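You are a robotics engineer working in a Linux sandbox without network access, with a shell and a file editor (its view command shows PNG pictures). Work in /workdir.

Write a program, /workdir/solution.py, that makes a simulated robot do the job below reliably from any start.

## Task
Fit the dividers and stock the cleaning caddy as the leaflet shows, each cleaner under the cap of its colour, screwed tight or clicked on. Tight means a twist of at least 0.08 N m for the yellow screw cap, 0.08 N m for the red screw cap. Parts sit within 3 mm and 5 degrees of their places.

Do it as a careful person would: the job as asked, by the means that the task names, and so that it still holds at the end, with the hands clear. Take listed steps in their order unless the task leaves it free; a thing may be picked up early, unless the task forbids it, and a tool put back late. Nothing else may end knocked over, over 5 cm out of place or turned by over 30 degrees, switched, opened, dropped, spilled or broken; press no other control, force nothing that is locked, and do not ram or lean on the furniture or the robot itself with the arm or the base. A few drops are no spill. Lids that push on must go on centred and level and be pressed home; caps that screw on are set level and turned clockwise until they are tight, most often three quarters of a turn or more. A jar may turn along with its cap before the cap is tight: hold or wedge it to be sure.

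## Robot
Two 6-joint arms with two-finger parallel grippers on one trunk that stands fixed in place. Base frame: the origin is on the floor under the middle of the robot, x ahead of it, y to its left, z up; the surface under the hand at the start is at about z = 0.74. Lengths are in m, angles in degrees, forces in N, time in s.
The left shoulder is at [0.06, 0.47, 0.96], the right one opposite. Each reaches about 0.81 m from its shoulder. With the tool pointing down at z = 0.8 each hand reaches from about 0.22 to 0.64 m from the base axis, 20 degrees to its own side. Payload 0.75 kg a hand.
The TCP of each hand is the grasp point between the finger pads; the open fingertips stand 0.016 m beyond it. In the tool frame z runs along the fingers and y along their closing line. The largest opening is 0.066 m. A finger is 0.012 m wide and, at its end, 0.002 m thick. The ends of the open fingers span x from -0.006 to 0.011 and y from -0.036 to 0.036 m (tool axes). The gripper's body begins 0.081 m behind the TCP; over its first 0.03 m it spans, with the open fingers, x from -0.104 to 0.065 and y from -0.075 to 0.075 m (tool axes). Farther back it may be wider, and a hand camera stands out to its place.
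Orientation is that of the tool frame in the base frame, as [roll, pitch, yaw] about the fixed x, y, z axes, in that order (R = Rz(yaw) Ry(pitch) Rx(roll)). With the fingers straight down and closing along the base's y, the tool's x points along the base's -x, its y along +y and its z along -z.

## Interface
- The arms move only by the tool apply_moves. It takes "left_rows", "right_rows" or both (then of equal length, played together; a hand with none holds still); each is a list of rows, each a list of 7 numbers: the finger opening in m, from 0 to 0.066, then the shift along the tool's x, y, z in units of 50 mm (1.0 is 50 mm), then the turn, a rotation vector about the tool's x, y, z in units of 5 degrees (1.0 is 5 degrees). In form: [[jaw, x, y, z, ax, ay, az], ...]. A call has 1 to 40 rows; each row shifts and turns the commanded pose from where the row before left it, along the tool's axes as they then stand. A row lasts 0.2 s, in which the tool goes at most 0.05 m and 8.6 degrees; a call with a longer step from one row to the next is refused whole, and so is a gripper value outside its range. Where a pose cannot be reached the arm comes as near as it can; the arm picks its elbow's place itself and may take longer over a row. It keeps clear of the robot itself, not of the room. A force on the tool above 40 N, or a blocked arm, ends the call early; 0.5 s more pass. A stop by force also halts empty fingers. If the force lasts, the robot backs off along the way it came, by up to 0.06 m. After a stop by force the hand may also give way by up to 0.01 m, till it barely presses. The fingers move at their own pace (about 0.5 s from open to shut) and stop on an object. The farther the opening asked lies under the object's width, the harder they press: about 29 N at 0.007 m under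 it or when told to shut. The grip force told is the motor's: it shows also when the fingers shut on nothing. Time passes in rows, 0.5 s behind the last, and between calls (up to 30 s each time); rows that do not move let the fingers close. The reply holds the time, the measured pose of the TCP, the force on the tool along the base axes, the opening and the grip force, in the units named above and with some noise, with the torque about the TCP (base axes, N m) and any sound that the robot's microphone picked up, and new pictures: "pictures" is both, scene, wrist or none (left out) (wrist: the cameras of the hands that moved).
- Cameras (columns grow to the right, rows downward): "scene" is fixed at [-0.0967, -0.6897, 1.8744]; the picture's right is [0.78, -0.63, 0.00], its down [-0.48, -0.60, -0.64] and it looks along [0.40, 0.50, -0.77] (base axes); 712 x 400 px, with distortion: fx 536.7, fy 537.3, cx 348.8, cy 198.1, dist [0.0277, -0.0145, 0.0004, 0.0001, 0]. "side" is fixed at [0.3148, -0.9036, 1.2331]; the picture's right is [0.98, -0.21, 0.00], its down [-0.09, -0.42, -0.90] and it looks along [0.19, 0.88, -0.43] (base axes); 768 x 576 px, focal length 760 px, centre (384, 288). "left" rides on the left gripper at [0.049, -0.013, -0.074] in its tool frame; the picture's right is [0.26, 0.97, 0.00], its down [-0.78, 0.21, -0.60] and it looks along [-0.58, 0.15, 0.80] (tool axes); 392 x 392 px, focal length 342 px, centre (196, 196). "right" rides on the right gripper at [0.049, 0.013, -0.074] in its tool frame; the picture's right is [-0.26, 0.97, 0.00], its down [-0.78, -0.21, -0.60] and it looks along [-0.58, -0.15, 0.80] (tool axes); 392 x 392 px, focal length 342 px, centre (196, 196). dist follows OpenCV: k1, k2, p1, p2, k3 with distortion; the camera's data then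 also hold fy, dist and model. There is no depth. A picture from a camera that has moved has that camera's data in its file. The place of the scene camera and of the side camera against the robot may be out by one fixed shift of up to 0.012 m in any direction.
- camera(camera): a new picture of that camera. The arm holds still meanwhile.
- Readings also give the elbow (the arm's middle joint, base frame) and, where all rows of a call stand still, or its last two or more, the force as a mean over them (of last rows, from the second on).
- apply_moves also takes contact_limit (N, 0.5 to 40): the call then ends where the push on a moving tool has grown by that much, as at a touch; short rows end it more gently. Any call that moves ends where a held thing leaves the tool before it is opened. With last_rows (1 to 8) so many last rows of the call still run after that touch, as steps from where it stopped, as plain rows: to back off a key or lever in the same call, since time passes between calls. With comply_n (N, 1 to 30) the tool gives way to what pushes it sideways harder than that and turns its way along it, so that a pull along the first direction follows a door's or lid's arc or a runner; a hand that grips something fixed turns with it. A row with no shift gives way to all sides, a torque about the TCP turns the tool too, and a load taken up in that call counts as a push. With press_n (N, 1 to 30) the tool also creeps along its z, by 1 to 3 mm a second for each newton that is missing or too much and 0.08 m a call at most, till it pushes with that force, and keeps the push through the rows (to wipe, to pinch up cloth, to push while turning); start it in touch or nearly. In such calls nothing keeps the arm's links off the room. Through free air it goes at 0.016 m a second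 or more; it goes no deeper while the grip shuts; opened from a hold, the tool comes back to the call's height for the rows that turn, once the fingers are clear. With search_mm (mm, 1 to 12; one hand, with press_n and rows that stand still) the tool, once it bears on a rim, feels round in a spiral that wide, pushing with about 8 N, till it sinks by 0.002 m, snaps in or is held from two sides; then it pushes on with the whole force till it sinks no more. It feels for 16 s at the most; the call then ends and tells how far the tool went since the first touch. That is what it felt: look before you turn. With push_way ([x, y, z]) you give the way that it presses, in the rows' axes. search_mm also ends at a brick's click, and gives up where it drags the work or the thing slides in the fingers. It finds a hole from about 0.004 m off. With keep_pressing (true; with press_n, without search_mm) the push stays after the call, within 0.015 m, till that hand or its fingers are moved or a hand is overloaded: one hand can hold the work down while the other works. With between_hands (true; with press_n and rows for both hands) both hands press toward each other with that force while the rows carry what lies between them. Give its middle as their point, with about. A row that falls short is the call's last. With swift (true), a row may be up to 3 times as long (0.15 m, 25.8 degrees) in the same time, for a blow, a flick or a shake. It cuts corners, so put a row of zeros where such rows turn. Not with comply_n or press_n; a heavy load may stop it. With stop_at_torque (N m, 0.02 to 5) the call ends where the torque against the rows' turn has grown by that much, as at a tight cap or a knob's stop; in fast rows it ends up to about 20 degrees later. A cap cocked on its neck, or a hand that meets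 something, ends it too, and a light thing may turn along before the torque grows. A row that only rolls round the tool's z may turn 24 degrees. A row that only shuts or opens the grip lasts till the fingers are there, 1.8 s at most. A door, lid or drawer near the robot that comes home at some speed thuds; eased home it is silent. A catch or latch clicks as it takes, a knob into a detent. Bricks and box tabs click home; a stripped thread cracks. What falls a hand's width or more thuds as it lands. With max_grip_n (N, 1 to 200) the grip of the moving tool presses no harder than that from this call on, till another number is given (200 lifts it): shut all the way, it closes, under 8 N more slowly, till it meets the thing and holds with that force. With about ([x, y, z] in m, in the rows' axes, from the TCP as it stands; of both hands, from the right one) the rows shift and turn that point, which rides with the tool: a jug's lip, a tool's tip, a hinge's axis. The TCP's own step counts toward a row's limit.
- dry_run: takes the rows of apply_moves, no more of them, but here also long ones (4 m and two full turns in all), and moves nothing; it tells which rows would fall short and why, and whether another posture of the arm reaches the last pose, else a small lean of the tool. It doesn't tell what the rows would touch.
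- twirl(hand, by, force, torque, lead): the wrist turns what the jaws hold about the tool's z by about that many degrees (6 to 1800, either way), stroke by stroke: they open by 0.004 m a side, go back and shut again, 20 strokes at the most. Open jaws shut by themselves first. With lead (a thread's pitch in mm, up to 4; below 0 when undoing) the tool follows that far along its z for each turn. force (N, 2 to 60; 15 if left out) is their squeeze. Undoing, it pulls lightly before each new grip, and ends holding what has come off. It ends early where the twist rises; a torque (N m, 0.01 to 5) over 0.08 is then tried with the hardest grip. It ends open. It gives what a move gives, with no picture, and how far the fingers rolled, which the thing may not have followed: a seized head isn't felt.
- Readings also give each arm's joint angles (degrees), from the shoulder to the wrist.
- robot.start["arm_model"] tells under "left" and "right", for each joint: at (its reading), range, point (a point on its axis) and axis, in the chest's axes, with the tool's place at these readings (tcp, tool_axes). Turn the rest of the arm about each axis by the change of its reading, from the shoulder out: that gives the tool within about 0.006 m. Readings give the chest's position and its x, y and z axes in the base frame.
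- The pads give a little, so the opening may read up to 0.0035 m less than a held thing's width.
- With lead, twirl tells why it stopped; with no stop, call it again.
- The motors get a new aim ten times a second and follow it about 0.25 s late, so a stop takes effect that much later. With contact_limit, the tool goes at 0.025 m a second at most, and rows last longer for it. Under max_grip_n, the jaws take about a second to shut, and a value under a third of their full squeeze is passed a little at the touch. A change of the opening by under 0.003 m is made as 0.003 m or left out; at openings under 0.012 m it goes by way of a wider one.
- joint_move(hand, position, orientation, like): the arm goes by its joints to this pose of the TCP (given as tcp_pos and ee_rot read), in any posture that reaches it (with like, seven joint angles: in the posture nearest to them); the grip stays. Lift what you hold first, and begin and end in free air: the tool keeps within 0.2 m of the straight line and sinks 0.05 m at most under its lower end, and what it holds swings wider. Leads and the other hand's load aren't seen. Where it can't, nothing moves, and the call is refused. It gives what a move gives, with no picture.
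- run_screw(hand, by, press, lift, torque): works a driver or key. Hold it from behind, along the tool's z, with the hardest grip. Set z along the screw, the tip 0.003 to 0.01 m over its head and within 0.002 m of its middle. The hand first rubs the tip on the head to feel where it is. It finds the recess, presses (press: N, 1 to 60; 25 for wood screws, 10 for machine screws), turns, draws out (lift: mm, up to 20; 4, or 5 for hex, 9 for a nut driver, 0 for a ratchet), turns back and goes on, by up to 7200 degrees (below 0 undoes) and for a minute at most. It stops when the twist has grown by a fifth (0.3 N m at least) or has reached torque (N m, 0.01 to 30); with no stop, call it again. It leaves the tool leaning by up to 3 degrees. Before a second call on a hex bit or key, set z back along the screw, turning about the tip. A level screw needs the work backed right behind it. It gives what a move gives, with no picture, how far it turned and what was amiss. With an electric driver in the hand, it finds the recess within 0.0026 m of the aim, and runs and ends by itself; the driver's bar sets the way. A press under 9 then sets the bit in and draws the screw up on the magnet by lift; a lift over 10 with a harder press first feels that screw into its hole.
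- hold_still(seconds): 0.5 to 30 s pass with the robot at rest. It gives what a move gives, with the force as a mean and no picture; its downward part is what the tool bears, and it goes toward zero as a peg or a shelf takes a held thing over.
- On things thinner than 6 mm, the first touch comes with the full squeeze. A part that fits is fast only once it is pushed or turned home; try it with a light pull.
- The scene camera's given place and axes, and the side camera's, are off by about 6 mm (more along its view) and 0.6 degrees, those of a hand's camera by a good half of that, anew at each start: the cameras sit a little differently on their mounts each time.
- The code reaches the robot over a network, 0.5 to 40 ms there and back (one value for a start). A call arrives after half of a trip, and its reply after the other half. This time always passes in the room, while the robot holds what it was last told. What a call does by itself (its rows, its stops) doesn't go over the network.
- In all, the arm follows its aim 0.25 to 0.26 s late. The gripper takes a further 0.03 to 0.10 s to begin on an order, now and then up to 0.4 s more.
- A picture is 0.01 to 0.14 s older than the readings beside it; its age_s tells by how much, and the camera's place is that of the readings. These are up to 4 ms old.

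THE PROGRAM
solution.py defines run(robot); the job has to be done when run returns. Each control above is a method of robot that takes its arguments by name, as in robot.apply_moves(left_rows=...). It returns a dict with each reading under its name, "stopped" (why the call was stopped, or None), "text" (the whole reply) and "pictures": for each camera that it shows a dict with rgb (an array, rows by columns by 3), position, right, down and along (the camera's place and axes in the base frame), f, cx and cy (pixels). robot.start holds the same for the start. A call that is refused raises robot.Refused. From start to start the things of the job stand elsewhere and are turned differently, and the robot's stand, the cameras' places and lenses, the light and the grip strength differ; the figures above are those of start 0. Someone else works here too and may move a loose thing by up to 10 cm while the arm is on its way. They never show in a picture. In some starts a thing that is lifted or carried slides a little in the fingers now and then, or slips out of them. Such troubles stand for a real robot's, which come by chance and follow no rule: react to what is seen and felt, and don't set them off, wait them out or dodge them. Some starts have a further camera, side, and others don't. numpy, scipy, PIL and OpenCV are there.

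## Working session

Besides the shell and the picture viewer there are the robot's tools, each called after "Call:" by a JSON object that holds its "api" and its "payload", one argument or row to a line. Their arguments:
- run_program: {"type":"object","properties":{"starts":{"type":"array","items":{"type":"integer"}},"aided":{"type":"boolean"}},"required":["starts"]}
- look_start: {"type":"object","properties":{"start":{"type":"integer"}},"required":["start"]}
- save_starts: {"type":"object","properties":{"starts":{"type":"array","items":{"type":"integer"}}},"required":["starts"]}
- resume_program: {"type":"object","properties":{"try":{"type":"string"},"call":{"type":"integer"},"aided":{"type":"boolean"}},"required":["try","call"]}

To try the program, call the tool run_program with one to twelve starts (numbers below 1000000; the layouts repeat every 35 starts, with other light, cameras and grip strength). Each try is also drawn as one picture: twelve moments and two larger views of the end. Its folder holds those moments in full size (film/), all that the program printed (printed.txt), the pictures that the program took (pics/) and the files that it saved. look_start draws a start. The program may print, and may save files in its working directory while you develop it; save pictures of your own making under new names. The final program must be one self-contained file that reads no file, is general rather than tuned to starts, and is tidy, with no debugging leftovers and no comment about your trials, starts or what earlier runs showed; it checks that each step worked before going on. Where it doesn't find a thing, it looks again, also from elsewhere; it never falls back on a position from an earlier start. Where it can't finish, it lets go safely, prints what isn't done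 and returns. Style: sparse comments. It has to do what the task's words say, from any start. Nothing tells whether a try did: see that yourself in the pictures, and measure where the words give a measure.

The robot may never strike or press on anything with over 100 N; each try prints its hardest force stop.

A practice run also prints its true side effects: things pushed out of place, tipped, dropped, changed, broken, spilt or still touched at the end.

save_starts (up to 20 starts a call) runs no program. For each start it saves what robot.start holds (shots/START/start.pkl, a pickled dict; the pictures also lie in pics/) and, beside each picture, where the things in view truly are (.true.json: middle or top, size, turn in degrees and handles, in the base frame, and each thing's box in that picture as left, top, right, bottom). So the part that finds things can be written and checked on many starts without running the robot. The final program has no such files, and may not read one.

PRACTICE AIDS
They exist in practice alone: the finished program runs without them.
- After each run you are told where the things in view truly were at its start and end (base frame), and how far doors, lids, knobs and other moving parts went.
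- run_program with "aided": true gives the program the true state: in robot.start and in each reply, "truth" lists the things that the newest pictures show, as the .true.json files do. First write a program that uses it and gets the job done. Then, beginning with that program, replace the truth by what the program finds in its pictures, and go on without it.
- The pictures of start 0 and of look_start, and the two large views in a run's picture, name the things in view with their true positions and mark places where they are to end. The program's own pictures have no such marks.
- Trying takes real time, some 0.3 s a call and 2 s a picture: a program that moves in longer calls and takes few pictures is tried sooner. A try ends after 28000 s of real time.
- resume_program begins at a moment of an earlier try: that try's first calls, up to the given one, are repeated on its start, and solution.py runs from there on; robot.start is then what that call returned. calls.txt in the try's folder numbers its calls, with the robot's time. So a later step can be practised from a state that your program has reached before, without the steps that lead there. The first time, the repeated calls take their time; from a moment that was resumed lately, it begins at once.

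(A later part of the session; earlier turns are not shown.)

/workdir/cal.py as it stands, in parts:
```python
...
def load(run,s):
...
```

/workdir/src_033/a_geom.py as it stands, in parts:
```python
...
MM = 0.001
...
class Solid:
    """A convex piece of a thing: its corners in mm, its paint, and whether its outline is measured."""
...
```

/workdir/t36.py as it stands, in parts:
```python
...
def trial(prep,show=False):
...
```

```bash
cd /workdir && cat src/g_body.py src/e_arm.py
```

```text
FAST, STEADY, SLOW = 0.04, 0.025, 0.008
OPEN = 0.066


class Trouble(Exception):
    pass


def raised(T, dz):
    return frame(T[:3, 3] + UP * dz, T[:3, :3])


@lru_cache(maxsize=None)
def skin(solid, pitch=0.009):
    """Points spread over a solid's surface."""
    corners, points = solid.verts, []
    for a, b, c in corners[ConvexHull(corners).simplices]:
        n = int(max(norm(a - b), norm(b - c), norm(c - a)) / pitch) + 1
        points += [a + (b - a) * i / n + (c - a) * j / n for i in range(n + 1) for j in range(n + 1 - i)]
    points = np.vstack([corners, points])
    return points[np.unique(np.rint(points / pitch * 1.5), axis=0, return_index=True)[1]]


@lru_cache(maxsize=None)
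def hand_skin(jaw):
    return np.vstack([skin(s) for s in finger_shapes(jaw, False)] + [skin(s, 0.02) for s in GRIPPER])


class Body(Scene):
    """Moving and looking."""

    def __init__(self, robot):
        super().__init__(robot.start)
        self.robot, self.heard = robot, ""

    def call(self, control, **arguments):
        try:
            reply = getattr(self.robot, control)(**arguments)
        except self.robot.Refused as refusal:
            raise Trouble(f"{control} was refused: {refusal}")
        self.heard += str(reply.get("heard", ""))
        for arm in self.arms:
            arm.sense(reply)
        return reply

    def snap(self, arm):
        return self.robot.camera(camera=arm.name)["pictures"][arm.name]

    def shoot(self, arm):
        pic = Picture(self.snap(arm), arm.gains)
        arm.took(pic)
        return pic

    def look(self, arm, focus):
        return self.observe(arm, self.shoot(arm), self.known(), focus)

    def bones(self, arm, T):
        """Balls that cover the forearm, the hand and its load: their centres and radii."""
        q, y = arm.joints(T, -4 * DEG), max(arm.jaw, arm.width) / MM / 2
        points = arm.chain(arm.q if q is None else q)[1]
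        balls = np.array([(3, y, 0, 19), (3, -y, 0, 19), (0, y + 17, -40, 28), (0, -y - 17, -40, 28),
                          (0, 45, -90, 42), (0, -45, -90, 42), (42, 0, -90, 30),
                          (-45, 0, -130, 40), (-90, 0, -125, 38), (0, 0, -150, 45)]) * MM
        balls = np.vstack([balls, np.insert(self.load_skin(arm, 0.03), 3, 0.008, axis=1)])
        fore = np.c_[np.linspace(points[2], points[3], 6), np.full(6, 0.05)]
        return np.vstack([np.c_[carry(T, balls[:, :3]), balls[:, 3]], fore])

    def other(self, arm):
        return self.left if arm is self.right else self.right

    def apart(self, arm, T, balls=None):
        other = self.other(arm)
        a, b = self.bones(arm, T), self.bones(other, other.where()) if balls is None else balls
        return (np.linalg.norm(a[:, None, :3] - b[:, :3], axis=2) - a[:, 3:] - b[:, 3]).min()

    def room(self, points, skip):
        """How near the points come to any thing."""
        least = min(0.04, KEEP_OUT.distance(points))
        for thing in self.known() + ([] if self.rack.pose is None else [self.tray]):
            if thing in skip:
                continue
            near = carry(inv(thing.where()), points)
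            near = near[np.linalg.norm(near - thing.middle, axis=1) < thing.radius + least]
            for solid in thing.solids if len(near) else ():
                least = min(least, solid.distance(near))
        return least

    def load_of(self, arm):
        return [thing for thing in self.known() if thing.rides_on(arm)]

    def load_skin(self, arm, pitch):
        poses = {thing: inv(arm.where()) @ thing.where() for thing in self.load_of(arm)}
        points = [carry(T, skin(solid, pitch)) for thing, T in poses.items() for solid in thing.solids]
        return np.vstack([np.zeros((0, 3))] + points)

    def clearance(self, arm, T):
        """Room around the hand and its load in free travel; trays are allowed for by height alone."""
        hand = hand_skin(round(arm.width if arm.held else arm.jaw, 3))
        points = carry(T, np.vstack([hand, self.load_skin(arm, 0.015)]))
        return min(self.room(points, self.load_of(arm)), points[:, 2].min() - TABLE - 0.015)

    @staticmethod
    def route(arm, goals, pace, start=None):
        """A joint path through the goals, along straight lines where the joints allow; None if out of range."""
        q = arm.q if start is None else start
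        path, T = [], arm.reached(q)
        for goal in goals:
            end = arm.joints(goal, -3 * DEG)
            if end is None:
                return None
            rough = arm.side * (end[0] - q[0] - end[5] + q[5])
            change = goal[:3, :3] @ T[:3, :3].T
            turn = rough + wrap(heading(change) - rough)
            rest, shift = rotvec(about(2, -turn) @ change), goal[:3, 3] - T[:3, 3]
            n = int(max(norm(shift), np.hypot(turn, norm(rest)) / 3.5) / pace) + 1
            line = [arm.joints(frame(T[:3, 3] + f * shift, about(2, f * turn) @ rot(f * rest) @ T[:3, :3]), -5 * DEG)
                    for f in np.arange(1, n + 1) / n]
            if any(step is None for step in line) or np.abs(np.diff([q] + line, axis=0)).max() > 25 * DEG:
                line = list(np.linspace(q, end, int(norm((end - q) * LEVERS) / pace) + 2)[1:])
            path, T, q = path + line, goal, end
        return path

    def follow(self, paths, free=True):
        """Lead the arms along their joint paths."""
        before = {arm: arm.q for arm in paths}
        rows = {arm: arm.rows(path) for arm, path in paths.items()}
        count = max(map(len, rows.values()))
        rows = {arm: np.array(own + [[arm.jaw] + [0] * 6] * (count - len(own))) for arm, own in rows.items()}
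        for first in range(0, count, 40):
            part = {arm.name + "_rows": own[first:first + 40].tolist() for arm, own in rows.items()}
            reply = self.call("apply_moves", **part)
            stopped = reply["stopped"] or ("out of reach" if "out of reach" in reply["text"] else None)
            if stopped:
                for arm in paths:
                    arm.aim = arm.read
                raise Trouble(f"stopped on the way: {stopped}")
        for arm in self.arms:
            if arm.slipped():
                raise Trouble(f"the {arm.held.name} has slipped")
        for arm in paths if free else ():
            arm.learn(before[arm])

    def move(self, arm, *goals, pace=STEADY, free=True):
        path = self.route(arm, goals, pace)
        if path is None:
            raise Trouble(f"the {arm.name} hand does not reach that far")
        self.follow({arm: path}, free)

    def settle(self, arm, goal, point=(0, 0, 0), within=MM, tries=4):
        """Come down anew until this point of the tool is at its place; the joints stop a little at random."""
        for k in range(tries):
            miss = carry(goal, point) - carry(arm.where(), point)
            if norm(miss[:2]) < within * (1 + k / 8) and abs(miss[2]) < 3.5 * MM:
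                return
            self.move(arm, self.drawn_in(arm, raised(goal, 0.007)), goal, pace=0.005)

    @staticmethod
    def drawn_in(arm, T):
        """The pose itself if it is in reach, else the nearest such pose toward the shoulder."""
        inward = (arm.shoulder - T[:3, 3]) * (1, 1, 0)
        for step in np.arange(0, 0.16, 0.01):
            near = frame(T[:3, 3] + step * inward / norm(inward), T[:3, :3])
            if arm.joints(near) is not None:
                return near
        return T

    def leaned(self, arm, T, pivot):
        """The pose itself if it is in reach, else the pose tipped about the pivot until it is."""
        axis = about(2, self.bearing(arm, pivot))[:, 1]
        for angle in np.arange(0, 12) * DEG:
            near = frame(pivot, rot(-angle * axis)) @ frame(-pivot) @ T
            if arm.joints(near, -DEG) is not None:
                return near
        return T

    def way_to(self, arm, goal, start=None):
        """A joint path to the goal over everything in between."""
        here, pace, best = arm.reached(arm.q if start is None else start), STEADY if arm.held else FAST, None
        at_ends = min(0.018, self.clearance(arm, here) - MM, self.clearance(arm, goal) - MM)

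        def wanted(T):
            return 0.018 if min(norm((T - end)[:2, 3]) for end in (here, goal)) > 0.03 else at_ends

        for rise in (None, 0, 0.02, 0.04, 0.07, 0.1, 0.14):
            level = max(here[2, 3], goal[2, 3]) + (rise or 0)
            vias = [self.drawn_in(arm, raised(T, level - T[2, 3])) for T in (here, goal) if level > T[2, 3] + MM]
            path = self.route(arm, ([] if rise is None else vias) + [goal], pace, start)
            if path:
                spare = min(self.clearance(arm, T) - wanted(T) for T in map(arm.reached, path))
                if spare >= 0:
                    return path
                if best is None or spare > best[0] + 2 * MM:
                    best = spare, path
        if best is None:
            raise Trouble(f"the {arm.name} hand has no way to go")
        return best[1]

    def way_past(self, arm, goal):
        """A way to the goal past the other arm, if need be round by the arm's own side; None if there is none."""
        path = self.way_to(arm, goal)
        if self.brushes(arm, path):
            path = self.way_to(arm, self.home(arm))
            path = path + self.way_to(arm, goal, path[-1])
        return None if self.brushes(arm, path) else path

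    def travel(self, arm, goal):
        """Go to the goal, at half speed near the other arm; that one goes home if it is in the way."""
        path, other, eased = self.way_past(arm, goal), self.other(arm), [arm.q]
        if path is None:
            self.follow({other: self.way_to(other, self.home(other))})
        for q in path or self.way_to(arm, goal):
            eased += [(eased[-1] + q) / 2, q] if self.apart(arm, arm.reached(q)) < 0.05 else [q]
        self.follow({arm: eased[1:]})

    def brushes(self, arm, path):
        return min(self.apart(arm, arm.reached(q)) for q in path) < min(0.022, self.apart(arm, arm.where()) - MM)

    def back_off(self, arm, height):
        """Rise after a push or a stop."""
        goal = self.drawn_in(arm, raised(arm.where(), height))
        if arm.joints(goal, -3 * DEG) is None:
            goal = arm.reached(np.clip(arm.q - (0, height / LEVERS[1], 0, 0, 0, 0), LOWEST, HIGHEST))
        self.move(arm, goal, pace=0.015, free=False)
        self.take_aim(arm)

    def take_aim(self, arm):
        """Give the motors a known aim, where the arm stands."""
        arm.aim = arm.chain(arm.q - arm.rest(arm.q))[0]
        self.call("joint_move", hand=arm.name, position=arm.aim[:3, 3].tolist(),
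                  orientation=Rotation.from_matrix(arm.aim[:3, :3]).as_euler("xyz", degrees=True).tolist(),
                  like=np.degrees(np.insert(arm.q, 2, 0)).tolist())

    def jaws(self, arm, opening, **options):
        arm.jaw = float(np.clip(opening, 0, OPEN))
        return self.call("apply_moves", **{arm.name + "_rows": [[arm.jaw, 0, 0, 0, 0, 0, 0]]}, **options)

    @staticmethod
    def vantages(arm, target, yaw, lean, distance, swing):
        """Poses in reach whose camera has the target in the middle, each with its distance from the wish."""
        options = [(abs(turn) + abs(tip) + 90 * abs(scale - 1), turn, tip, scale) for turn, tip, scale in product(
            range(-swing, swing + 1, 15), range(-30, 41, 10), (1, 0.85, 1.15, 1.3, 1.5, 0.7))]
        for cost, turn, tip, scale in sorted(options, key=lambda option: option[0]):
            R = pointing(yaw + turn * DEG, lean + tip * DEG)
            T = frame(target - R @ carry(arm.camera.pose, UP * distance * scale), R)
            if T[2, 3] > TABLE + 0.08 and arm.joints(T, 6 * DEG) is not None:
                yield cost, T

    def first_clear(self, arm, options, works=(), passes=()):
        """The first pose that has room, clear of where the other hand works and passes, and a way past the former."""
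        works, passes = ([self.bones(self.other(arm), T) for T in poses] for poses in (works, passes))
        cut_off = []
        for _, T in options:
            homeward = (self.home(arm) - T)[:3, 3]
            way = [(frame(f * homeward) @ T, balls, 0.032 - 0.03 * f) for f in (0, 0.2, 0.4) for balls in works]
            way += [(T, balls, 0.026) for balls in passes]
            if all(self.apart(arm, P, balls) > least for P, balls, least in way) and self.clearance(arm, T) > 0.03:
                if not works or self.way_past(arm, T):
                    return T
                cut_off.append(T)
                if len(cut_off) == 8:
                    break
        if not cut_off:
            raise Trouble(f"the {arm.name} camera has no place to look from")
        return cut_off[0]

    def vantage(self, arm, target, yaw, lean, distance):
        return self.first_clear(arm, self.vantages(arm, target, yaw, lean, distance, 60))

    @staticmethod
    def bearing(arm, point):
        return np.arctan2(*(point - arm.shoulder)[1::-1])

    @staticmethod
    def home(arm):
        return frame((0.3, -0.33 * arm.side, 1.0), pointing(arm.side * 25 * DEG))
UPPER, FORE, HAND, CROOK = 0.3, 0.3, 0.1997, 0.06
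LOWEST = np.array([-170, -60, 27, -150, 14, -168]) * DEG
HIGHEST = np.array([170, 66, 150, 150, 120, 168]) * DEG
FRICTION = np.array([0.15, 0.9, 0.6, 0.2, 0.3, 0.15]) * DEG
LEVERS = np.array([0.55, 0.55, 0.4, 0.25, 0.25, 0.25])
STIFFNESS = np.array([43, 265, 227, 10.4, 37, 10.4])
ARM_ERRORS = np.r_[np.array([1.5, 1.5, 1.5, 3, 3, 3]) * DEG, spread(4, 4, 0.5, 0.5)]
WOBBLE = spread(1.35, 1.35, 0.27, 0.27)
MOUNT_ERRORS = spread(3, 3, 0.4, 0.4)


def about(axis, angle):
    return rot(np.eye(3)[axis] * angle)


def pointing(yaw, lean=0.0, roll=0.0):
    """Tool axes, fingers down: lean swings them toward yaw, about their closing line; roll swings them leftward."""
    return about(2, yaw) @ about(0, roll) @ about(1, -lean) @ np.diag([-1.0, 1, -1])


class Arm:
    """One arm: its kinematics, the errors of its readings, and the aim that its motors hold."""

    def __init__(self, belief, name, start):
        self.belief, self.name, self.side = belief, name, 1 if name == "right" else -1
        self.shoulder = np.round(np.add(start["chest position"], start["arm_model"][name]["point"][1]), 3)
        self.errors, self.sag = np.zeros(18), np.zeros(6)
        self.slots = belief.enrol(self, np.r_[ARM_ERRORS, WOBBLE])
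        self.read, self.held, self.gripped = self.reading(start), None, 0.0
        self.sense(start)
        self.aim, self.jaw = self.read, self.width
        self.mount = inv(self.read) @ camera_pose(start["pictures"][name])
        self.gains = np.ones(3, np.float32)
        self.camera = Node(belief, name + " camera", pose=self.mount, parent=self, sigmas=MOUNT_ERRORS)
        self.fingers = Node(belief, name + " fingers", pose=np.eye(4), parent=self)

    def reading(self, reply):
        turn = Rotation.from_euler("xyz", reply[self.name + "_ee_rot"], degrees=True)
        return frame(reply[self.name + "_tcp_pos"], turn.as_matrix())

    def sense(self, reply):
        self.q = np.radians(reply[self.name + "_joint angles"])[[0, 1, 3, 4, 5, 6]]
        self.width, self.force = reply[self.name + "_grip_width"], np.array(reply[self.name + "_contact_force"])
        self.stands_at(self.reading(reply))

    def stands_at(self, read):
        keep = self.likeness(read)
        self.errors[12:] *= keep
        self.belief.fade(self.slots[12:], keep, WOBBLE * np.sqrt(1 - keep ** 2) * (1.4 if self.held else 1))
        self.belief.fade(self.slots[:6], 1, np.full(6, 0.03 * DEG) * np.sqrt(1 - keep ** 2))
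        q = self.solve(read)
        self.read, self.q = read, self.q if q is None else q

    def slipped(self):
        return self.held is not None and self.width < max(self.gripped - 4.5 * MM, 0.8 * MM)

    def took(self, pic):
        self.stands_at(pic.given @ inv(self.mount))

    def likeness(self, T):
        d = gap(self.read, T)
        return np.exp(-(norm(d[:3]) + 0.2 * norm(d[3:])) / 0.25)

    def chain(self, q):
        """The tool's pose, and a point and the axis of each joint."""
        s = self.side
        waist = about(2, s * q[0])
        upper = waist @ about(1, q[1])
        fore = upper @ about(1, q[2] - np.pi / 2)
        rolled = fore @ about(0, s * q[3])
        hand = rolled @ about(1, q[4]) @ about(0, s * q[5])
        elbow = self.shoulder + upper @ (CROOK, 0, UPPER)
        wrist = elbow + FORE * fore[:, 0]
        points = np.array([self.shoulder, self.shoulder, elbow, wrist, wrist, wrist])
        axes = np.array([s * UP, waist[:, 1], waist[:, 1], s * fore[:, 0], rolled[:, 1], s * hand[:, 0]])
        return frame(wrist + HAND * hand[:, 0], hand @ about(1, np.pi / 2)), points, axes

    def solve(self, T):
        w = T[:3, 3] - HAND * T[:3, 2] - self.shoulder
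        d, upper, crook = norm(w), np.hypot(CROOK, UPPER), np.arctan2(CROOK, UPPER)
        if not 0.1 < d < upper + FORE:
            return None
        waist = np.arctan2(w[1], w[0])
        shoulder = np.arccos(w[2] / d) - np.arccos((upper ** 2 + d * d - FORE ** 2) / (2 * upper * d)) - crook
        elbow = np.pi - np.arccos((upper ** 2 + FORE ** 2 - d * d) / (2 * upper * FORE)) + crook
        M = (about(2, waist) @ about(1, shoulder + elbow - np.pi / 2)).T @ T[:3, :3] @ about(1, -np.pi / 2)
        return np.array([self.side * waist, shoulder, elbow, self.side * np.arctan2(M[1, 0], -M[2, 0]),
                         np.arccos(np.clip(M[0, 0], -1, 1)), self.side * np.arctan2(M[0, 1], M[0, 2])])

    def stand(self):
        return nudge(frame(self.shoulder), self.errors[6:12]) @ frame(-self.shoulder)

    def reached(self, q):
        return nudge(self.stand() @ self.chain(q + self.errors[:6])[0], self.errors[12:])

    def where(self):
        return self.reached(self.q)

    def joints(self, T, margin=0.0):
        """The joint readings at which the tool truly is at T, or None if that is out of range."""
        q = self.solve(inv(self.stand()) @ nudge(T, -self.errors[12:] * self.likeness(T)))
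        if q is None:
            return None
        q = q - self.errors[:6]
        return q if (q > LOWEST + margin).all() and (q < HIGHEST - margin / 2).all() else None

    def jacobian(self):
        T, points, axes = self.chain(self.q + self.errors[:6])
        J = np.zeros((6, len(self.belief.P)))
        J[:, self.slots] = np.hstack([np.vstack([np.cross(points, axes).T, axes.T]),
                                      lever(np.eye(3), self.shoulder), lever(np.eye(3), T[:3, 3])])
        return J

    def correct(self, change):
        self.errors += change

    def rest(self, q):
        """The middle of the band, about their aim, in which friction lets the joints come to rest."""
        out = np.hypot(*(self.chain(q)[1][3] - self.shoulder)[:2])
        return np.array([0, 1.15 * out, -0.27, 0, 0.17, 0]) * DEG + self.sag

    def rows(self, path):
        """Rows that lead the joints along a path; the aim runs ahead of them by their friction."""
        rows, last, self.way = [], self.q, np.zeros(6)
        for q in path:
            self.way = np.clip(self.way + (q - last) / (0.1 * DEG), -1, 1)
            aim = self.chain(np.maximum(q - self.rest(q) + self.way * FRICTION, LOWEST - 3 * DEG))[0]
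            step = inv(self.aim) @ aim
            shift, turn = step[:3, 3], rotvec(step[:3, :3])
            # the shoulder lags if it has to lift a stretched arm fast
            lifting = (last[1] - q[1]) / np.interp(last[1], (0, 45 * DEG), (4.5 * DEG, 2.3 * DEG))
            parts = int(max(norm(shift) / 0.048, norm(turn) / (8.3 * DEG), lifting)) + 1
            for k in range(parts):
                rows.append([self.jaw, *(rot(-turn * k / parts) @ shift / parts / 0.05), *(turn / parts / (5 * DEG))])
            self.aim, last = aim, q
        return rows

    def give(self, q, point, force):
        """How far each joint's aim has to lead for a point of the tool to push with this force."""
        T, points, axes = self.chain(q)
        return np.cross(axes, carry(T, point) - points) @ force / STIFFNESS

    def learn(self, before):
        """Follow the band's middle from where the joints came to rest after a free move."""
        aimed = self.solve(self.aim)
        if aimed is not None:
            off = wrap(self.q - aimed) - self.rest(self.q)
            moved = (self.q - before) * np.sign(self.way) > 0.15 * DEG
            beyond = off - np.clip(off, -FRICTION - 0.1 * DEG, FRICTION + 0.1 * DEG)
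            change = np.where(moved, 0.3 * (off + np.sign(self.way) * FRICTION - beyond), 0) + beyond
            self.sag = np.clip(self.sag + change, -FRICTION - 0.4 * DEG, FRICTION + 0.4 * DEG)
```

```bash
cd /workdir && cat t36.py at.py lib.py judge.py dry.py; nproc; free -g
```

```text
# accuracy of the final inspection, from saved states
from lib import *
import io,contextlib
RUNS={'029_start43':858,'030_start46':715,'030_start50':1296,'031_start47':752,'031_start55':613,'032_start48':827}
if not os.path.exists('v/insp.pkl'):
    D={}
    for r,n in RUNS.items(): D[r]=load_log('runs/'+r)[n:]
    pickle.dump(D,open('v/insp.pkl','wb'))
D=pickle.load(open('v/insp.pkl','rb'))
def true_offs(job,L):
    T=L[0][2]['truth'];c=[t for t in T if 'caddy' in t['name']][0];F=standing(*c['centre'][:2],TABLE,c['yaw']*DEG)
    return np.array([(np.array([t['centre'] for t in T if t['name']==th.name][0])-carry(F,job.seats(th)[0][1][:3,3]))[:2]/MM for th in job.cleaners])
def trial(prep,show=False):
    E=[]
    for r,n in RUNS.items():
        job=load_at(r,n);L=D[r];prep(job)
        for name,kw,rep in L[:8]:
            if name!='camera':
                for arm in job.arms: arm.sense(rep)
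                continue
            arm=getattr(job,kw['camera']);pic=Picture(rep['pictures'][arm.name],arm.gains);arm.took(pic)
            with contextlib.redirect_stdout(io.StringIO()): sh=job.observe(arm,pic,job.known(),[job.caddy,*job.caps])
        est=np.array([(th.centre()-carry(job.caddy.where(),job.seats(th)[0][1][:3,3]+th.middle))[:2]/MM for th in job.cleaners]);tru=true_offs(job,L);E.append(est-tru)
        foot=np.array([job.off_cell(th)[:2]/MM for th in job.cleaners])
        if show: print(r,'err',(est-tru).round(1).tolist(),'foot-centre max %.1f'%np.abs(foot-est).max(),'caddy tilt',job.caddy.where()[:2,2]/DEG,'z %.1f'%((job.caddy.where()[2,3]-TABLE)/MM),'yaw %.2f'%(heading(job.caddy.where())/DEG))
    E=np.array(E);print(prep.__name__,'rms',np.sqrt((E**2).mean((0,1))),'max %.1f'%np.linalg.norm(E,axis=2).max(),'common',np.sqrt((E.mean(1)**2).mean(0)),'bias',E.mean(0).round(1).tolist())
def asis(job): pass
def upright(job):
    for th in job.cleaners: job.stand(th,CADDY_FLOOR,spread(2,0.3,0.02,2))
def fresh(job):
    upright(job);job.stand(job.caddy,TABLE,spread(3,0.2,0.02,2))
    for cap in job.caps: cap.put(standing(0,0,CAP_SEATS[job.host(cap).kind]),spread(0.15,0.4,0.1,0),job.host(cap))
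    for d in job.dividers: d.put(d.seat,spread(0.4,0.3,0.4,0.2),job.caddy)
if __name__=='__main__':
    for f in(asis,upright,fresh): trial(f,True)
# python3 at.py RUN SRCDIR calls... : pickles the job's state just before each of these calls -> v/at_RUN_N.pkl
import glob,sys,pickle,io,contextlib
for _f in sorted(glob.glob(sys.argv[2]+'/*.py')): exec(compile(open(_f).read(),_f,'exec'))
exec(open('devrun.py').read());SAVE=False
_l=open('lib.py').read();exec(_l[_l.index('class Replay'):_l.index('def truth_of')])
if os.environ.get("X"): exec(open(os.environ["X"]).read())
d=glob.glob('runs/'+sys.argv[1]+'*')[0];L=load_log(d);want=list(map(int,sys.argv[3:]))
class R2(Replay):
    def __getattr__(s,name):
        if s.n+1 in want: _P(open(f'v/at_{sys.argv[1]}_{s.n+1}.pkl','wb')).dump(job)
        if s.n+1>=max(want): sys.exit()
        return Replay.__getattr__(s,name)
job=Job(Logged(R2(L)))
with contextlib.redirect_stdout(io.StringIO()): job.work()
import glob,pickle,time,sys
import os
for _f in sorted(glob.glob('/workdir/'+os.environ.get('SRC','src')+'/*.py')): exec(compile(open(_f).read(),_f,'exec'))
import truth as TR
from PIL import Image
from mont import mont
np.set_printoptions(suppress=True,linewidth=200,formatter={'float':lambda x:'%6.2f'%x})
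U=np.repeat([MM,DEG],3)
def tname(n):
    w=n.split()
    if n=='cleaning caddy': return 'caddy'
    if w[-1] in('cap','lid'): return w[0]+' cap'
    return n
def true_pose(things,thing):
    c=[t for t in things if thing.name.startswith(tname(t['name']))]
    if not c: return None
    t=min(c,key=lambda t:np.linalg.norm(np.array(t['centre'])-thing.centre()))
    return t
def errs(sc,things):
    for th in sc.known():
        t=true_pose(things,th)
        if t is None: continue
        per={'caddy':np.pi,'divider':np.pi,'bottle':np.pi/2}.get(th.kind)
        print('   %-16s'%th.name,(th.centre()-t['centre'])/MM,'%5.1f'%(wrap(heading(th.where())-t['yaw']*DEG,per)/DEG if per else 0),'sd',np.sqrt(np.diag(sc.belief.P)[th.slots])/U)
def overlay(sc,arm,pic,scale=1.5,things=None):
    im=cv2.resize(pic.rgb,None,fx=scale,fy=scale,interpolation=cv2.INTER_CUBIC);C=arm.camera.where()
    arm.fingers.solids=finger_shapes(round(arm.width,4),True)
    for th in (things or sc.known())+[arm.fingers]:
        if th.pose is None: continue
        o=Outline(pic,th,inv(C)@th.where(),sc.pieces(C,th))
        if len(o.uv)==0: continue
        off,w=o.search(pic,3);good=((abs(off)<1.1)&(w>.08)).any(1)
        for uv,g in zip(o.uv,good): cv2.circle(im,tuple(int(x) for x in ((uv+.5)*scale-.5)*8),8,(255,0,255) if g else (0,255,255),-1,8,3)
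    return Image.fromarray(im)
class Replay:
    Refused=KeyError
    def __init__(s,L): s.L=L;s.start=L[0][2];s.n=0
    def __getattr__(s,name):
        def f(**kw):
            s.n+=1;assert s.L[s.n][0]==name,(s.n,name,s.L[s.n][0]);return s.L[s.n][2]
        return f
def load_log(d): return sum((pickle.load(open(f,'rb')) for f in sorted(glob.glob(d+'/log*.pkl'))),[])
def truth_of(L):
    T={}
    for _,_,r in L:
        for t in r.get('truth',()): T[(t['name'],round(t['centre'][0],2) if t['name']=='short divider' else 0)]=t
    return list(T.values())
class _U(pickle.Unpickler):
    def persistent_load(s,n): return globals().get(n)
def load_ck(path): return _U(open('/workdir/runs/'+path,'rb')).load()
def load_at(run,n): return _U(open(f'/workdir/v/at_{run}_{n}.pkl','rb')).load()
import re,sys,numpy as np
P={'long divider':[(0,0)],'short divider':[(34.5,0),(-34.5,0)],'yellow':[(-69,34)],'blue':[(0,34)],'orange':[(69,34)],'green':[(-69,-34)],'purple':[(0,-34)],'red':[(69,-34)]}
for line in sys.stdin:
    T=[(n.strip(),np.array(eval(c)),float(y)) for n,c,y in re.findall(r'([a-z ]+) middle (\[.*?\]), turned (\S+) degrees',line)]
    if not T: continue
    _,c,y=T[0];parts=[t for t in T[1:] if t[0].split()[-1] not in('cap','lid')]
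    def offs(a):
        a=np.radians(a);R=np.array([[np.cos(a),np.sin(a)],[-np.sin(a),np.cos(a)]])
        return [min(np.linalg.norm(R@(p-c)[:2]*1e3-q) for q in P.get(n) or P[n.split()[0]]) for n,p,_ in parts]
    print(line.split()[0],'max %.1f'%max(offs(y)),' '.join(f"{n.split()[0]} {o:.1f}/{(t-y+45)%90-45:.0f}" for (n,_,t),o in zip(parts,offs(y))))
# python3 dry.py starts... : the whole job on perfect kinematics and sight; reports near misses
from lib import *
import io,contextlib,collections
class Fake:
    Refused=KeyError
class Dry(Job):
    def survey(s):
        T=TR.truth(s.n);T=list(T.values()) if isinstance(T,dict) else T;shorts=sorted([t for t in T if t['name'].startswith('short')],key=lambda t:-t['centre'][0])
        for th in s.things:
            t=shorts[int(th.name[-1])-1] if th.name.startswith('short') else [t for t in T if tname(t['name'])==th.name][0]
            th.pose=standing(*t['centre'][:2],t['foot_top_z'][0],t['yaw']*DEG)
        s.label_known=True;s.rack.pose=standing(*s.dividers[1].pose[:3,3],np.pi/2)
        for k in range(4): s.follow({arm:s.way_to(arm,s.overview(arm,*SURVEY[arm.name][k])) for arm in s.arms})
    def follow(s,paths,free=True):
        who=[f for f in (sys._getframe(k).f_code.co_name for k in (1,2,3))]
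        n=max(map(len,paths.values()));s.rows+=n+3
        for k in range(n):
            for arm,path in paths.items(): arm.q=path[min(k,len(path)-1)];arm.read=arm.chain(arm.q)[0];arm.width=arm.width if arm.held else arm.jaw
            for arm in paths:
                o=s.other(arm);pts=carry(arm.where(),np.vstack([hand_skin(round(arm.width,3)),s.load_skin(arm,0.01)]));loc=carry(inv(o.where()),pts)
                d=min(x.distance(loc) for x in finger_shapes(round(o.width,3),False)+GRIPPER)
                if d<0.015: print('NEAR',s.step,arm.name,k,n,round(d*1e3),'balls %.0f'%(s.apart(arm,arm.where())/MM),arm.where()[:3,3],o.where()[:3,3])
                if d<0.015: s.notes[(s.step,'ARM',arm.name,*who)]=min(round(d*1e3),s.notes.get((s.step,'ARM',arm.name,*who),99))
                if 'travel' in who or who[0]=='fetch_caddy':
                    d=s.room(pts,s.load_of(arm))
                    if d<0.004 and 'centre' not in s.step: s.notes[(s.step,'THING',arm.name,*who)]=min(round(d*1e3),s.notes.get((s.step,'THING',arm.name,*who),99))
        for arm in paths:
            if norm(arm.where()[:3,3]-s.home(arm)[:3,3])<0.01 and who[1] in('bring','post'): s.notes[(s.step,'HOME',arm.name,*who)]=0
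    def take_aim(s,arm): pass
    def shoot(s,arm): s.shots+=1
    def observe(s,arm,pic,things,focus):
        for t in s.things: t.doubted=False
        return {t:1 for t in s.things}
    def seek(s,arm,thing): s.travel(arm,s.overview(arm,*thing.centre()[:2]));s.observe(0,0,0,0)
    def slide_tray(s,shift):
        for t in [t for t in s.loose(s.caps) if t.pose[2,3]>.742]: t.pose=frame(shift)@t.pose
        Job.slide_tray(s,shift)
    def pick(s,arm,thing,grip,lift): s.w=grip.width;Job.pick(s,arm,thing,grip,lift)
    def jaws(s,arm,opening,**k): arm.jaw=min(opening,OPEN);arm.width=arm.jaw or s.w
    def press(s,*a): s.heard='snap';Job.press(s,*a)
    def call(s,control,**k):
        s.left.width=0.043;s.move(s.left,s.left.where()@frame(R=about(2,STROKE)));return {'stopped':'torque asked'}
    def attempt(s,step,thing): s.step=step.__name__+' '+thing.name;return Job.attempt(s,step,thing)
import lib;lib.tr=lambda *a:None
for n in map(int,sys.argv[1:]):
    r=Fake();r.start=TR.start(n);job=Dry(r);job.n=n;job.notes={};job.rows=job.shots=0;t0=time.time();out=io.StringIO()
    with contextlib.redirect_stdout(out): undone=job.work()
    open(f'v/dry{n}.txt','w').write(out.getvalue())
    print(n,undone[:1],'rows',job.rows,'shots',job.shots,'%.0fs'%(time.time()-t0),[l for l in out.getvalue().split('\n') if 'trouble' in l][:3])
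    for k,v in job.notes.items(): print('    ',*k,v)
2
               total        used        free      shared  buff/cache   available
Mem:               3           0           2           0           1           3
Swap:              0           0           0
```

```bash
cd /workdir && cat > t38.py <<'EOF'
from t36 import *
def caddy(sx,sy,base=fresh,lip=0):
    def f(job):
        base(job);job.caddy.solids=[Solid(s.verts/MM*(sx,sy,1),s.paint,s.traced) for s in job.caddy.solids]
    f.__name__=f'caddy {sx} {sy} {base.__name__}';return f
for f in(caddy(1.005,1.008),caddy(1.008,1.008),caddy(1.005,1.005,asis),caddy(1.005,1.005,upright)): trial(f)
EOF
time python3 t38.py
```

```text
caddy 1.005 1.008 fresh rms [  0.56   0.51] max 1.4 common [  0.30   0.37] bias [[-0.0, -0.2], [-0.5, 0.1], [-0.4, 0.1], [0.3, 0.0], [-0.1, 0.3], [0.1, 0.5]]
caddy 1.008 1.008 fresh rms [  0.56   0.45] max 1.3 common [  0.31   0.33] bias [[0.1, -0.0], [-0.4, 0.1], [-0.3, 0.1], [0.4, 0.2], [-0.1, 0.3], [0.1, 0.4]]
caddy 1.005 1.005 asis rms [  0.66   0.57] max 1.7 common [  0.32   0.38] bias [[-0.0, -0.1], [-0.7, -0.2], [-0.7, 0.2], [0.4, -0.1], [-0.1, 0.3], [0.0, 0.5]]
caddy 1.005 1.005 upright rms [  0.65   0.55] max 1.5 common [  0.34   0.38] bias [[-0.0, -0.0], [-0.8, -0.1], [-0.6, 0.4], [0.4, -0.1], [-0.1, 0.3], [0.1, 0.5]]
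real	0m55.262s
user	0m43.895s
sys	0m0.228s
```

```bash
cd /workdir && cat ed.py shadow.py && python3 - <<'EOF'
import pickle
D=pickle.load(open('v/insp.pkl','rb'))
for t in D['031_start47'][0][2]['truth']: print(t['name'],t['size'],t['foot_top_z'])
EOF
cat src/c_pic.py
```

```text
def sub(f,a,b,n=1):
    s=open('/workdir/src/'+f).read(); assert s.count(a)==n,(f,a,s.count(a)); open('/workdir/src/'+f,'w').write(s.replace(a,b))
# python3 shadow.py RUN [upto] [pics a-b] : feed a recorded run's pictures to the present src, and score the estimates against the truth
from lib import *
import io,contextlib,os
from PIL import ImageDraw
d=glob.glob('runs/'+sys.argv[1]+'*')[0];L=load_log(d);ops=pickle.load(open(d+'/ops.pkl','rb'))
upto=int(sys.argv[2]) if len(sys.argv)>2 else 1e9
if os.environ.get('PATCH'): exec(open(os.environ['PATCH']).read())
job=Job(Replay(L));N={x.name:x for x in job.things+list(job.arms)+[job.rack]};N[None]=None
out=open(f'v/shadow_{sys.argv[1]}{os.environ.get("TAG","")}.txt','w');T={};E=[];F=[];t0=time.time();os.makedirs('v/ov',exist_ok=True)
def true_of(th,things):
    c=[t for t in things if th.name.startswith(tname(t['name']))]
    return np.array(min(c,key=lambda t:norm(np.array(t['centre'])-th.centre()))['centre']) if c else None
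for name,n,flags,a in ops:
    prev,cur=globals().get('cur'),name
    if name=='look': name='observe'
    if n>upto: break
    if flags:
        for arm in job.arms: arm.held=N[flags[0][arm.name]]
        for t in job.things: t.fast=t.name in flags[1];t.seat=flags[2][t.name]
    with contextlib.redirect_stdout(out):
        if name=='survey': job.survey()
        elif name=='call':
            for arm in job.arms: arm.sense(L[n][2])
        elif name in('observe','study','read_label'):
            arm=N[a[0]];pic=Picture(L[n][2]['pictures'][arm.name],arm.gains)
            if name=='read_label': job.read_label(arm,pic);continue
            def shoot(arm): arm.took(pic);return pic
            job.shoot=shoot;first=[N[x] for x in a[1]]
            sh=job.look(arm,first) if name=='observe' else job.study(arm,shoot(arm),first)
            if os.environ.get('OV') and n in map(int,os.environ['OV'].split()):
                im=overlay(job,arm,pic,1.25);ImageDraw.Draw(im).text((3,3),str(n),fill=(255,0,0));im.save(f'v/ov/{n}.png')
            now=L[n][2].get('truth',());c=true_of(job.caddy,now)
            line=[]
            for th in job.known():
                host=job.host(th)
                if th is job.caddy or (th.parent is None) or (th.fast and th in job.dividers): continue
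                a_,b_=true_of(th,now),true_of(host,now)
                if a_ is None or b_ is None or norm((a_-b_)[:2])>0.13: continue
                e=(th.centre()-host.centre()-a_+b_)/MM;focus=th in first
                E.append((n,th.name,th.parent in job.arms,focus,e,arm.name))
                if th.parent in job.arms and job.cap_on(th) and true_of(job.cap_on(th),now) is not None and arm.name=='right':
                    c_=true_of(job.cap_on(th),now);foot=a_-(c_-a_)*th.height/2/(c_-a_)[2];F.append(((th.where()[:3,3]-host.centre()-foot+b_)/MM)[:2]);print('FOOT',n,th.name,F[-1],'cap',((job.cap_on(th).centre()-host.centre()-c_+b_)/MM),'est lean',th.where()[:2,2]/DEG,'true',(c_-a_)[:2]/(c_-a_)[2]/DEG,[t['tilt'] for t in now if t['name']==th.name],'tool',-job.left.where()[:2,2]/DEG)
                if norm(e[:2])>2.2 or abs(e[2])>3: line.append(f'{th.name}{"*"*focus} {e.round(1).tolist()}')
            print(n,arm.name[0],' '.join(f"{t.name[:2]}{t.name.split()[-1][:3]}:{v:.2f}" for t,v in sh.items()),'ERR '+'; '.join(line) if line else '')
        elif name=='loosen' and prev=='squared' and not os.environ.get('SRC'):
            th=N[a[0]];th.slide(1, spread(1.5, 1.5, 0.6 if th in job.cleaners else 2, 1.5))
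            for o in job.loose(job.things) if not job.cap_on(th) else ():
                if o is not job.caddy and (o in job.cleaners)==(th in job.cleaners): o.loosen(spread(6,0,0,2) if th.kind=='divider' else spread(1,0,0,.3))
        elif name=='loosen': N[a[0]].loosen(ADAPT(name,N[a[0]],a[1]) if 'ADAPT' in globals() else a[1])
        elif name=='slide': N[a[0]].slide(a[1])
        elif name=='hand_to': N[a[0]].hand_to(N[a[1]])
        elif name=='put':
            N[a[0]].put(a[1],ADAPT(name,N[a[0]],a[2]) if 'ADAPT' in globals() else a[2],N[a[3]])
        elif name=='stand': job.stand(N[a[0]],a[1],a[2])
        elif name=='squared': th=N[a[0]];th.pose=inv(job.squared(th,inv(th.pose),a[1]))
for label,sel in (('held div',lambda e:e[2] and 'div' in e[1]),('held cleaner',lambda e:e[2] and 'div' not in e[1] and 'cap' not in e[1]),('held cap',lambda e:e[2] and 'cap' in e[1]),('resting cleaner',lambda e:not e[2] and 'div' not in e[1] and 'cap' not in e[1]),('resting cap',lambda e:not e[2] and 'cap' in e[1])):
    x=np.array([norm(e[4][:2]) for e in E if sel(e) and (e[5]=='right' or not e[2])] or [0])
    print('%-16s n %4d  median %.1f  p90 %.1f  max %.1f  >2.5: %d'%(label,len(x),np.median(x),np.percentile(x,90),x.max(),(x>2.5).sum()))
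x=np.linalg.norm(F or [[0]],axis=1);print('feet n %d median %.1f p90 %.1f'%(len(x),np.median(x),np.percentile(x,90)),np.mean(F,0))
out.close();print('refits',open(out.name).read().count('refit'),'%.0fs'%(time.time()-t0))
pickle.dump(E,open('v/E_%s.pkl'%sys.argv[1],'wb'))
for th in job.cleaners:
    x=np.array([e[4] for e in E if e[1]==th.name and not e[2]][-12:])
    if len(x): print('  last',th.name,x.mean(0),x[-1])
cleaning caddy [0.234, 0.139, 0.062] [0.74, 0.802]
long divider [0.202, 0.003, 0.056] [0.744, 0.8]
short divider [0.131, 0.003, 0.056] [0.744, 0.8]
short divider [0.131, 0.003, 0.056] [0.744, 0.8]
yellow bottle [0.054, 0.054, 0.112] [0.744, 0.856]
blue can [0.05, 0.05, 0.126] [0.744, 0.87]
orange can [0.05, 0.05, 0.126] [0.744, 0.87]
green shaker [0.054, 0.054, 0.096] [0.744, 0.84]
purple shaker [0.054, 0.054, 0.096] [0.744, 0.84]
red bottle [0.054, 0.054, 0.112] [0.744, 0.856]
yellow screw cap [0.036, 0.036, 0.019] [0.842, 0.861]
blue spray cap [0.05, 0.05, 0.032] [0.844, 0.876]
orange spray cap [0.05, 0.05, 0.032] [0.844, 0.876]
green shaker lid [0.055, 0.055, 0.015] [0.83, 0.845]
purple shaker lid [0.055, 0.055, 0.015] [0.83, 0.845]
red screw cap [0.036, 0.036, 0.019] [0.842, 0.861]
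# the range of hue in degrees, and the saturation from which a paint counts
HUES = {"red": (-11, 15, 0.33), "orange": (14, 40, 0.38), "yellow": (36, 68, 0.36), "green": (72, 145, 0.3),
        "teal": (167, 197, 0.34), "blue": (196, 236, 0.28), "purple": (243, 301, 0.26)}
TABLE_TINT = (-0.19, -0.06)  # the logarithms of its red and its blue over its green
OPPONENT = np.array([[0.23, 0.23, 0.23], [0.707, -0.707, 0.0], [0.408, 0.408, -0.816]], np.float32)


def white_balance(pictures):
    """The gains that give the table, the commonest green in these pictures, its own colour."""
    smooth = [cv2.GaussianBlur(data["rgb"].astype(np.float32), (0, 0), 1.5) for data in pictures]
    pixels = np.vstack([img[::3, ::3].reshape(-1, 3) for img in smooth])
    pixels = pixels[(pixels.max(1) < 235) & (pixels.min(1) > 45)]
    tints = np.log(pixels[:, ::2] / pixels[:, 1:2])
    tints = tints[np.abs(tints.mean(1) + 0.135) < 0.065]
    counts, reds, blues = np.histogram2d(*tints.T, bins=60, range=[(-0.45, 0.15), (-0.3, 0.3)])
    red, blue = np.unravel_index(cv2.GaussianBlur(counts, (0, 0), 1.5).argmax(), counts.shape)
    return np.exp(np.clip([TABLE_TINT[0] - reds[red], 0, TABLE_TINT[1] - blues[blue]], -0.15, 0.15)).astype(np.float32)


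def camera_pose(data):
    u, _, v = np.linalg.svd(np.c_[data["right"], data["down"], data["along"]])
    return frame(data["position"], u @ v)


class Picture:
    """A camera's picture, with a map of how much each pixel looks like each paint."""

    def __init__(self, data, gains):
        self.rgb = data["rgb"]
        self.size = np.array(self.rgb.shape[1::-1])
        self.focal = np.array([data["f"], data.get("fy", data["f"])])
        self.middle = np.array([data["cx"], data["cy"]]) - 0.5
        self.dist = np.asarray(data.get("dist", np.zeros(5)), float)
        self.given = camera_pose(data)
        raw = cv2.GaussianBlur(self.rgb.astype(np.float32), (0, 0), 0.7)
        glare = ramp(raw.min(2), 190, 235)
        self.colour, img = raw @ OPPONENT.T, raw * (gains + glare[..., None] * (1 - gains))
        hue, sat, val = cv2.split(cv2.cvtColor(img / 255, cv2.COLOR_RGB2HSV))
        self.paint = {}
        for name, (low, high, least) in HUES.items():
            off, width = wrap(hue - (low + high) / 2, 360), (high - low) / 2
            if name == "orange":  # where red is clipped, orange drifts toward yellow
                off = np.where(off > 0, off * ramp(raw[..., 0], 262, 238), off)
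            self.paint[name] = (ramp(np.abs(off), width + 3.5, width - 3.5) * ramp(sat, least - 0.1, least + 0.1)
                                * ramp(sat * val, 0.03, 0.09))
        sheen = 0.48 * ramp(np.abs(hue - 184), 16, 9) * ramp(sat, 0.12, 0.24) * ramp(val, 0.2, 0.3)
        self.paint["teal"] = np.maximum(self.paint["teal"], sheen)
        warmth = img[..., 0] / (img[..., 1] + 1)
        self.paint["white"] = ramp(warmth, 0.8, 1.0) * ramp(sat, 0.3, 0.2) * ramp(val, 0.12, 0.3)
        self.paint["metal"] = self.paint["white"] * 0.6
        self.paint["none"] = glare
        self.paint["dark"] = ramp(val, 0.55, 0.15) * ramp(sat * val, 0.16, 0.08)

    def project(self, Q):
        xy = Q[:, :2] / Q[:, 2:]
        if self.dist.any():
            k1, k2, p1, p2, k3 = self.dist
            x, y = xy.T
            r = np.minimum(x * x + y * y, 1.5)
            s = 1 + r * (k1 + r * (k2 + r * k3))
            xy = np.c_[x * s + 2 * p1 * x * y + p2 * (r + 2 * x * x), y * s + p1 * (r + 2 * y * y) + 2 * p2 * x * y]
        return xy * self.focal + self.middle

    def flow(self, Q, centre):
        """How the points' pixels move with a shift of their thing and a turn about its centre."""
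        shift = np.zeros((len(Q), 2, 3))
        shift[:, 0, 0], shift[:, 1, 1], shift[:, :, 2] = 1, 1, -Q[:, :2] / Q[:, 2:]
        shift *= self.focal[:, None] / Q[:, 2, None, None]
        return np.concatenate([shift, np.cross((Q - centre)[:, None], shift)], axis=2)

    def rays(self, uv):
        xy = (np.asarray(uv, float).reshape(-1, 2) - self.middle) / self.focal
        if self.dist.any():
            xy = cv2.undistortPoints(xy[:, None], np.eye(3), self.dist)[:, 0]
        d = np.c_[xy, np.ones(len(xy))]
        return d / np.linalg.norm(d, axis=1, keepdims=True)

    def inside(self, uv, margin=3):
        return ((uv > margin) & (uv < self.size - 1 - margin)).all(-1)


def sample(img, uv):
    shape = uv.shape[:-1]
    flat = uv.reshape(-1, uv.shape[-2], 2).astype(np.float32)
    out = cv2.remap(img, flat, None, cv2.INTER_LINEAR, borderMode=cv2.BORDER_REPLICATE)
    return out.reshape(shape + img.shape[2:])


def cast(pieces, rays):
    """The nearest piece along each camera ray (-1 for none); pieces are (name, solid, pose in the camera)."""
    depth, which = np.full(len(rays), np.inf), np.full(len(rays), -1)
    last = None
    for k, (_, solid, T) in enumerate(pieces):
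        if T is not last:
            origin, local, last = inv(T)[:3, 3], rays @ T[:3, :3], T
        t = solid.hit(origin, local)
        closer = t < depth
        depth[closer], which[closer] = t[closer], k
    return which, depth


class Outline:
    """Points on the visible borders of one thing, as a camera should see them."""

    def __init__(self, pic, thing, T, others):
        pieces = [(thing.name, solid, T) for solid in thing.solids] + others
        rims = [self.rim(pic, solid, T, k) for k, solid in enumerate(thing.solids) if solid.traced]
        rim = np.vstack(rims)
        self.X, self.normal, self.owner = rim[:, :3], rim[:, 3:5], rim[:, 5].astype(int)
        self.follow(pic, T)
        self.keep(pic.inside(self.uv))
        # from above, a label's edge passes for the foot
        if thing.label[0] and abs(T[:3, 2] @ T[:3, 3]) > 0.92 * norm(T[:3, 3]):
            self.keep(self.X[:, 2] > thing.label[0] - thing.label[1])
        if not len(self.uv):
            return
        paints = np.array([p[1].paint for p in pieces] + ["none"])
        own = np.arange(len(pieces) + 1) < len(thing.solids)
        probes = pic.rays(self.uv + np.array([-0.7, 0.7, 3.0, -3.0])[:, None, None] * self.normal)
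        distance = np.linalg.norm(self.Q, axis=1)
        which, depth = cast(pieces, np.vstack([probes, self.Q / distance[:, None]]))
        which, depth = which.reshape(5, -1), depth.reshape(5, -1)
        which[(paints[which] == "dark") & (depth > distance + 0.012)] = -1
        within, beside, beyond, deeper = which[:4]
        self.inner, self.outer = paints[self.owner], paints[beside]
        self.keep(own[within] & (paints[within] == self.inner) & (self.outer != self.inner) & (self.outer != "dark")
                  & (distance < depth[4] + 1.5 * MM) & (paints[beyond] == self.outer)
                  & ((paints[deeper] != "dark") | (self.inner == "dark")))

    @staticmethod
    def rim(pic, solid, T, owner):
        Q = carry(T, solid.verts)
        if Q[:, 2].min() < 0.008:
            return np.zeros((0, 6))
        uv = pic.project(Q)
        a = cv2.convexHull(uv.astype(np.float32), returnPoints=False)[:, 0]
        b = np.roll(a, -1)
        side = uv[b] - uv[a]
        length = np.linalg.norm(side, axis=1) + 1e-9
        ends = np.cumsum(length)
        s = np.arange(2, min(ends[-1], 6000), 4)
        e = np.searchsorted(ends, s)
        f = 1 - (ends[e] - s) / length[e]
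        f = (f / Q[b[e], 2] / (f / Q[b[e], 2] + (1 - f) / Q[a[e], 2]))[:, None]
        normal = side[e, ::-1] * [1, -1] / length[e, None]
        normal *= np.sign(((uv[a[e]] - uv.mean(0)) * normal).sum(1))[:, None]
        return np.c_[solid.verts[a[e]] * (1 - f) + solid.verts[b[e]] * f, normal, np.full(len(s), owner)]

    def keep(self, mask):
        for key, value in list(vars(self).items()):
            setattr(self, key, value[mask])

    def follow(self, pic, T):
        self.Q = carry(T, self.X)
        self.uv = pic.project(self.Q)
        self.flow = pic.flow(self.Q, T[:3, 3])

    def contrast(self, pic, inside, outside, rows=slice(None)):
        """How well the paints at these pairs of places suit the borders; one row for each point."""
        total = np.zeros(inside.shape[:2], np.float32)
        for names, sign in ((self.inner[rows], 1), (self.outer[rows], -1)):
            for name in set(names):
                at = names == name
                step = sign * (sample(pic.paint[name], inside[at]) - sample(pic.paint[name], outside[at]))
                faint = name in ("white", "metal") and sign < 0
                total[at] += 0.6 * np.abs(step) if name == "none" else 0.3 * step if faint else step
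        return np.clip(total, 0, 1) * pic.inside(inside, 0) * pic.inside(outside, 0)

    def align(self, pic, S):
        """A rough change of pose, drawn from the covariance S, that lays the outline on the paint."""
        rows = slice(None, None, 1 + len(self.uv) // 90)
        flow, uv, normal = self.flow[rows], self.uv[rows, None], self.normal[rows, None]
        rng, root = np.random.default_rng(0), np.linalg.cholesky(S)
        mean, scatter = np.zeros(6), 1.4 * np.eye(6)
        for _ in range(5):
            draws = mean + np.vstack([np.zeros(6), rng.normal(size=(500, 6))]) @ scatter.T
            moved = (flow @ root @ draws.T).transpose(0, 2, 1)
            reach = np.clip(0.5 * moved.std(1).mean(), 2, 8)
            at = uv + moved
            score = sum(self.contrast(pic, at - d * normal, at + d * normal, rows).mean(0) for d in (reach, reach / 2))
            best = draws[np.argsort(0.006 * (draws ** 2).sum(1) - score)[:25]]
            mean = best.mean(0)
            scatter = np.linalg.cholesky(np.cov(best.T) + 0.12 * scatter @ scatter.T)
        return root @ best[:5].mean(0)

    def search(self, pic, reach):
        """The two likeliest borders on each normal: their offsets in pixels and their weights."""
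        line = self.uv[:, None] + np.arange(-reach - 3, reach + 4)[:, None] * self.normal[:, None]
        along = self.normal[:, None, ::-1] * [1, -1]
        colour = sum(sample(pic.colour, line + k * along) for k in (-1.2, 0, 1.2)) / 3
        slope = np.linalg.norm(colour[:, 3:-1] - colour[:, 1:-3], axis=2) / 2
        n = line.shape[1]
        step = sum(self.contrast(pic, line[:, 3 - k:n - 3 - k], line[:, 3 + k:n - 3 + k]) for k in (2, 3)) / 2
        left, mid, right = slope[:, :-2], slope[:, 1:-1], slope[:, 2:]
        score = ((mid >= left) & (mid > right)) * ramp(step, 0.05, 0.6) * mid / (mid + 4) * ramp(mid, 1.0, 2.5)
        offset = np.arange(-reach, reach + 1) + 0.5 * (left - right) / np.minimum(left - 2 * mid + right, -1e-6)
        best = np.argsort(-score, axis=1)[:, :2]
        return np.take_along_axis(offset, best, 1), np.take_along_axis(score, best, 1)


Fit = namedtuple("Fit", "step information share points")


def trace(pic, thing, start, S, others, within=None):
    """Fit a thing's outline from the pose start, known to the covariance S; within limits its shift in pixels."""
    outline = Outline(pic, thing, start, others)
    if len(outline.uv) < 14:
        return None
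    T, search = start, S
    if within:
        flow = outline.flow.mean(0)
        search = S - S @ flow.T @ np.linalg.solve(flow @ S @ flow.T + within ** 2 * np.eye(2), flow @ S)
    if np.einsum("nij,jk,nik->n", outline.flow, search, outline.flow).mean() > 2.5 ** 2:
        T = nudge(start, outline.align(pic, search))
        outline = Outline(pic, thing, T, others)
    # the seventh unknown is how far blur swells the outline
    prior = block_diag(np.linalg.inv(S), 1 / 0.35 ** 2)
    for reach, width in ((7, 3.0), (5, 1.6), (3, 0.9), (3, 0.7)):
        if width == 0.9 and norm(gap(start, T) * [1, 1, 1, 0.1, 0.1, 0.1]) > 2 * MM:
            outline = Outline(pic, thing, T, others)
        n = len(outline.uv)
        if n < 14:
            return None
        offsets, scores = outline.search(pic, reach)
        J = np.c_[np.einsum("ni,nij->nj", outline.normal, outline.flow), np.ones(n)]
        so_far, step = np.r_[gap(start, T), 0], np.zeros(7)
        variance = (0.5 * width) ** 2 * max(1, n / 30)
        for _ in range(4):
            miss = offsets - (J @ step)[:, None]
            weights = scores / (1 + (miss / width) ** 2) ** 2
            pick = np.arange(n), weights.argmax(1)
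            H = J.T @ (J * weights[pick][:, None]) / variance
            step = np.linalg.solve(H + prior, J.T @ (weights * offsets)[pick] / variance - prior @ so_far)
        T = nudge(T, step[:6])
        outline.follow(pic, T)
    good = ((np.abs(miss) < 1.1) & (scores > 0.08)).any(1)
    plain = (outline.inner != "metal") & (np.abs(outline.X[:, 2] - thing.label[0]) >= thing.label[1])
    information = H[:6, :6] - np.outer(H[:6, 6], H[6, :6]) / (H[6, 6] + prior[6, 6])
    return Fit(gap(start, T), information, good.sum() / max((good | plain).sum(), 0.4 * n), n)
```

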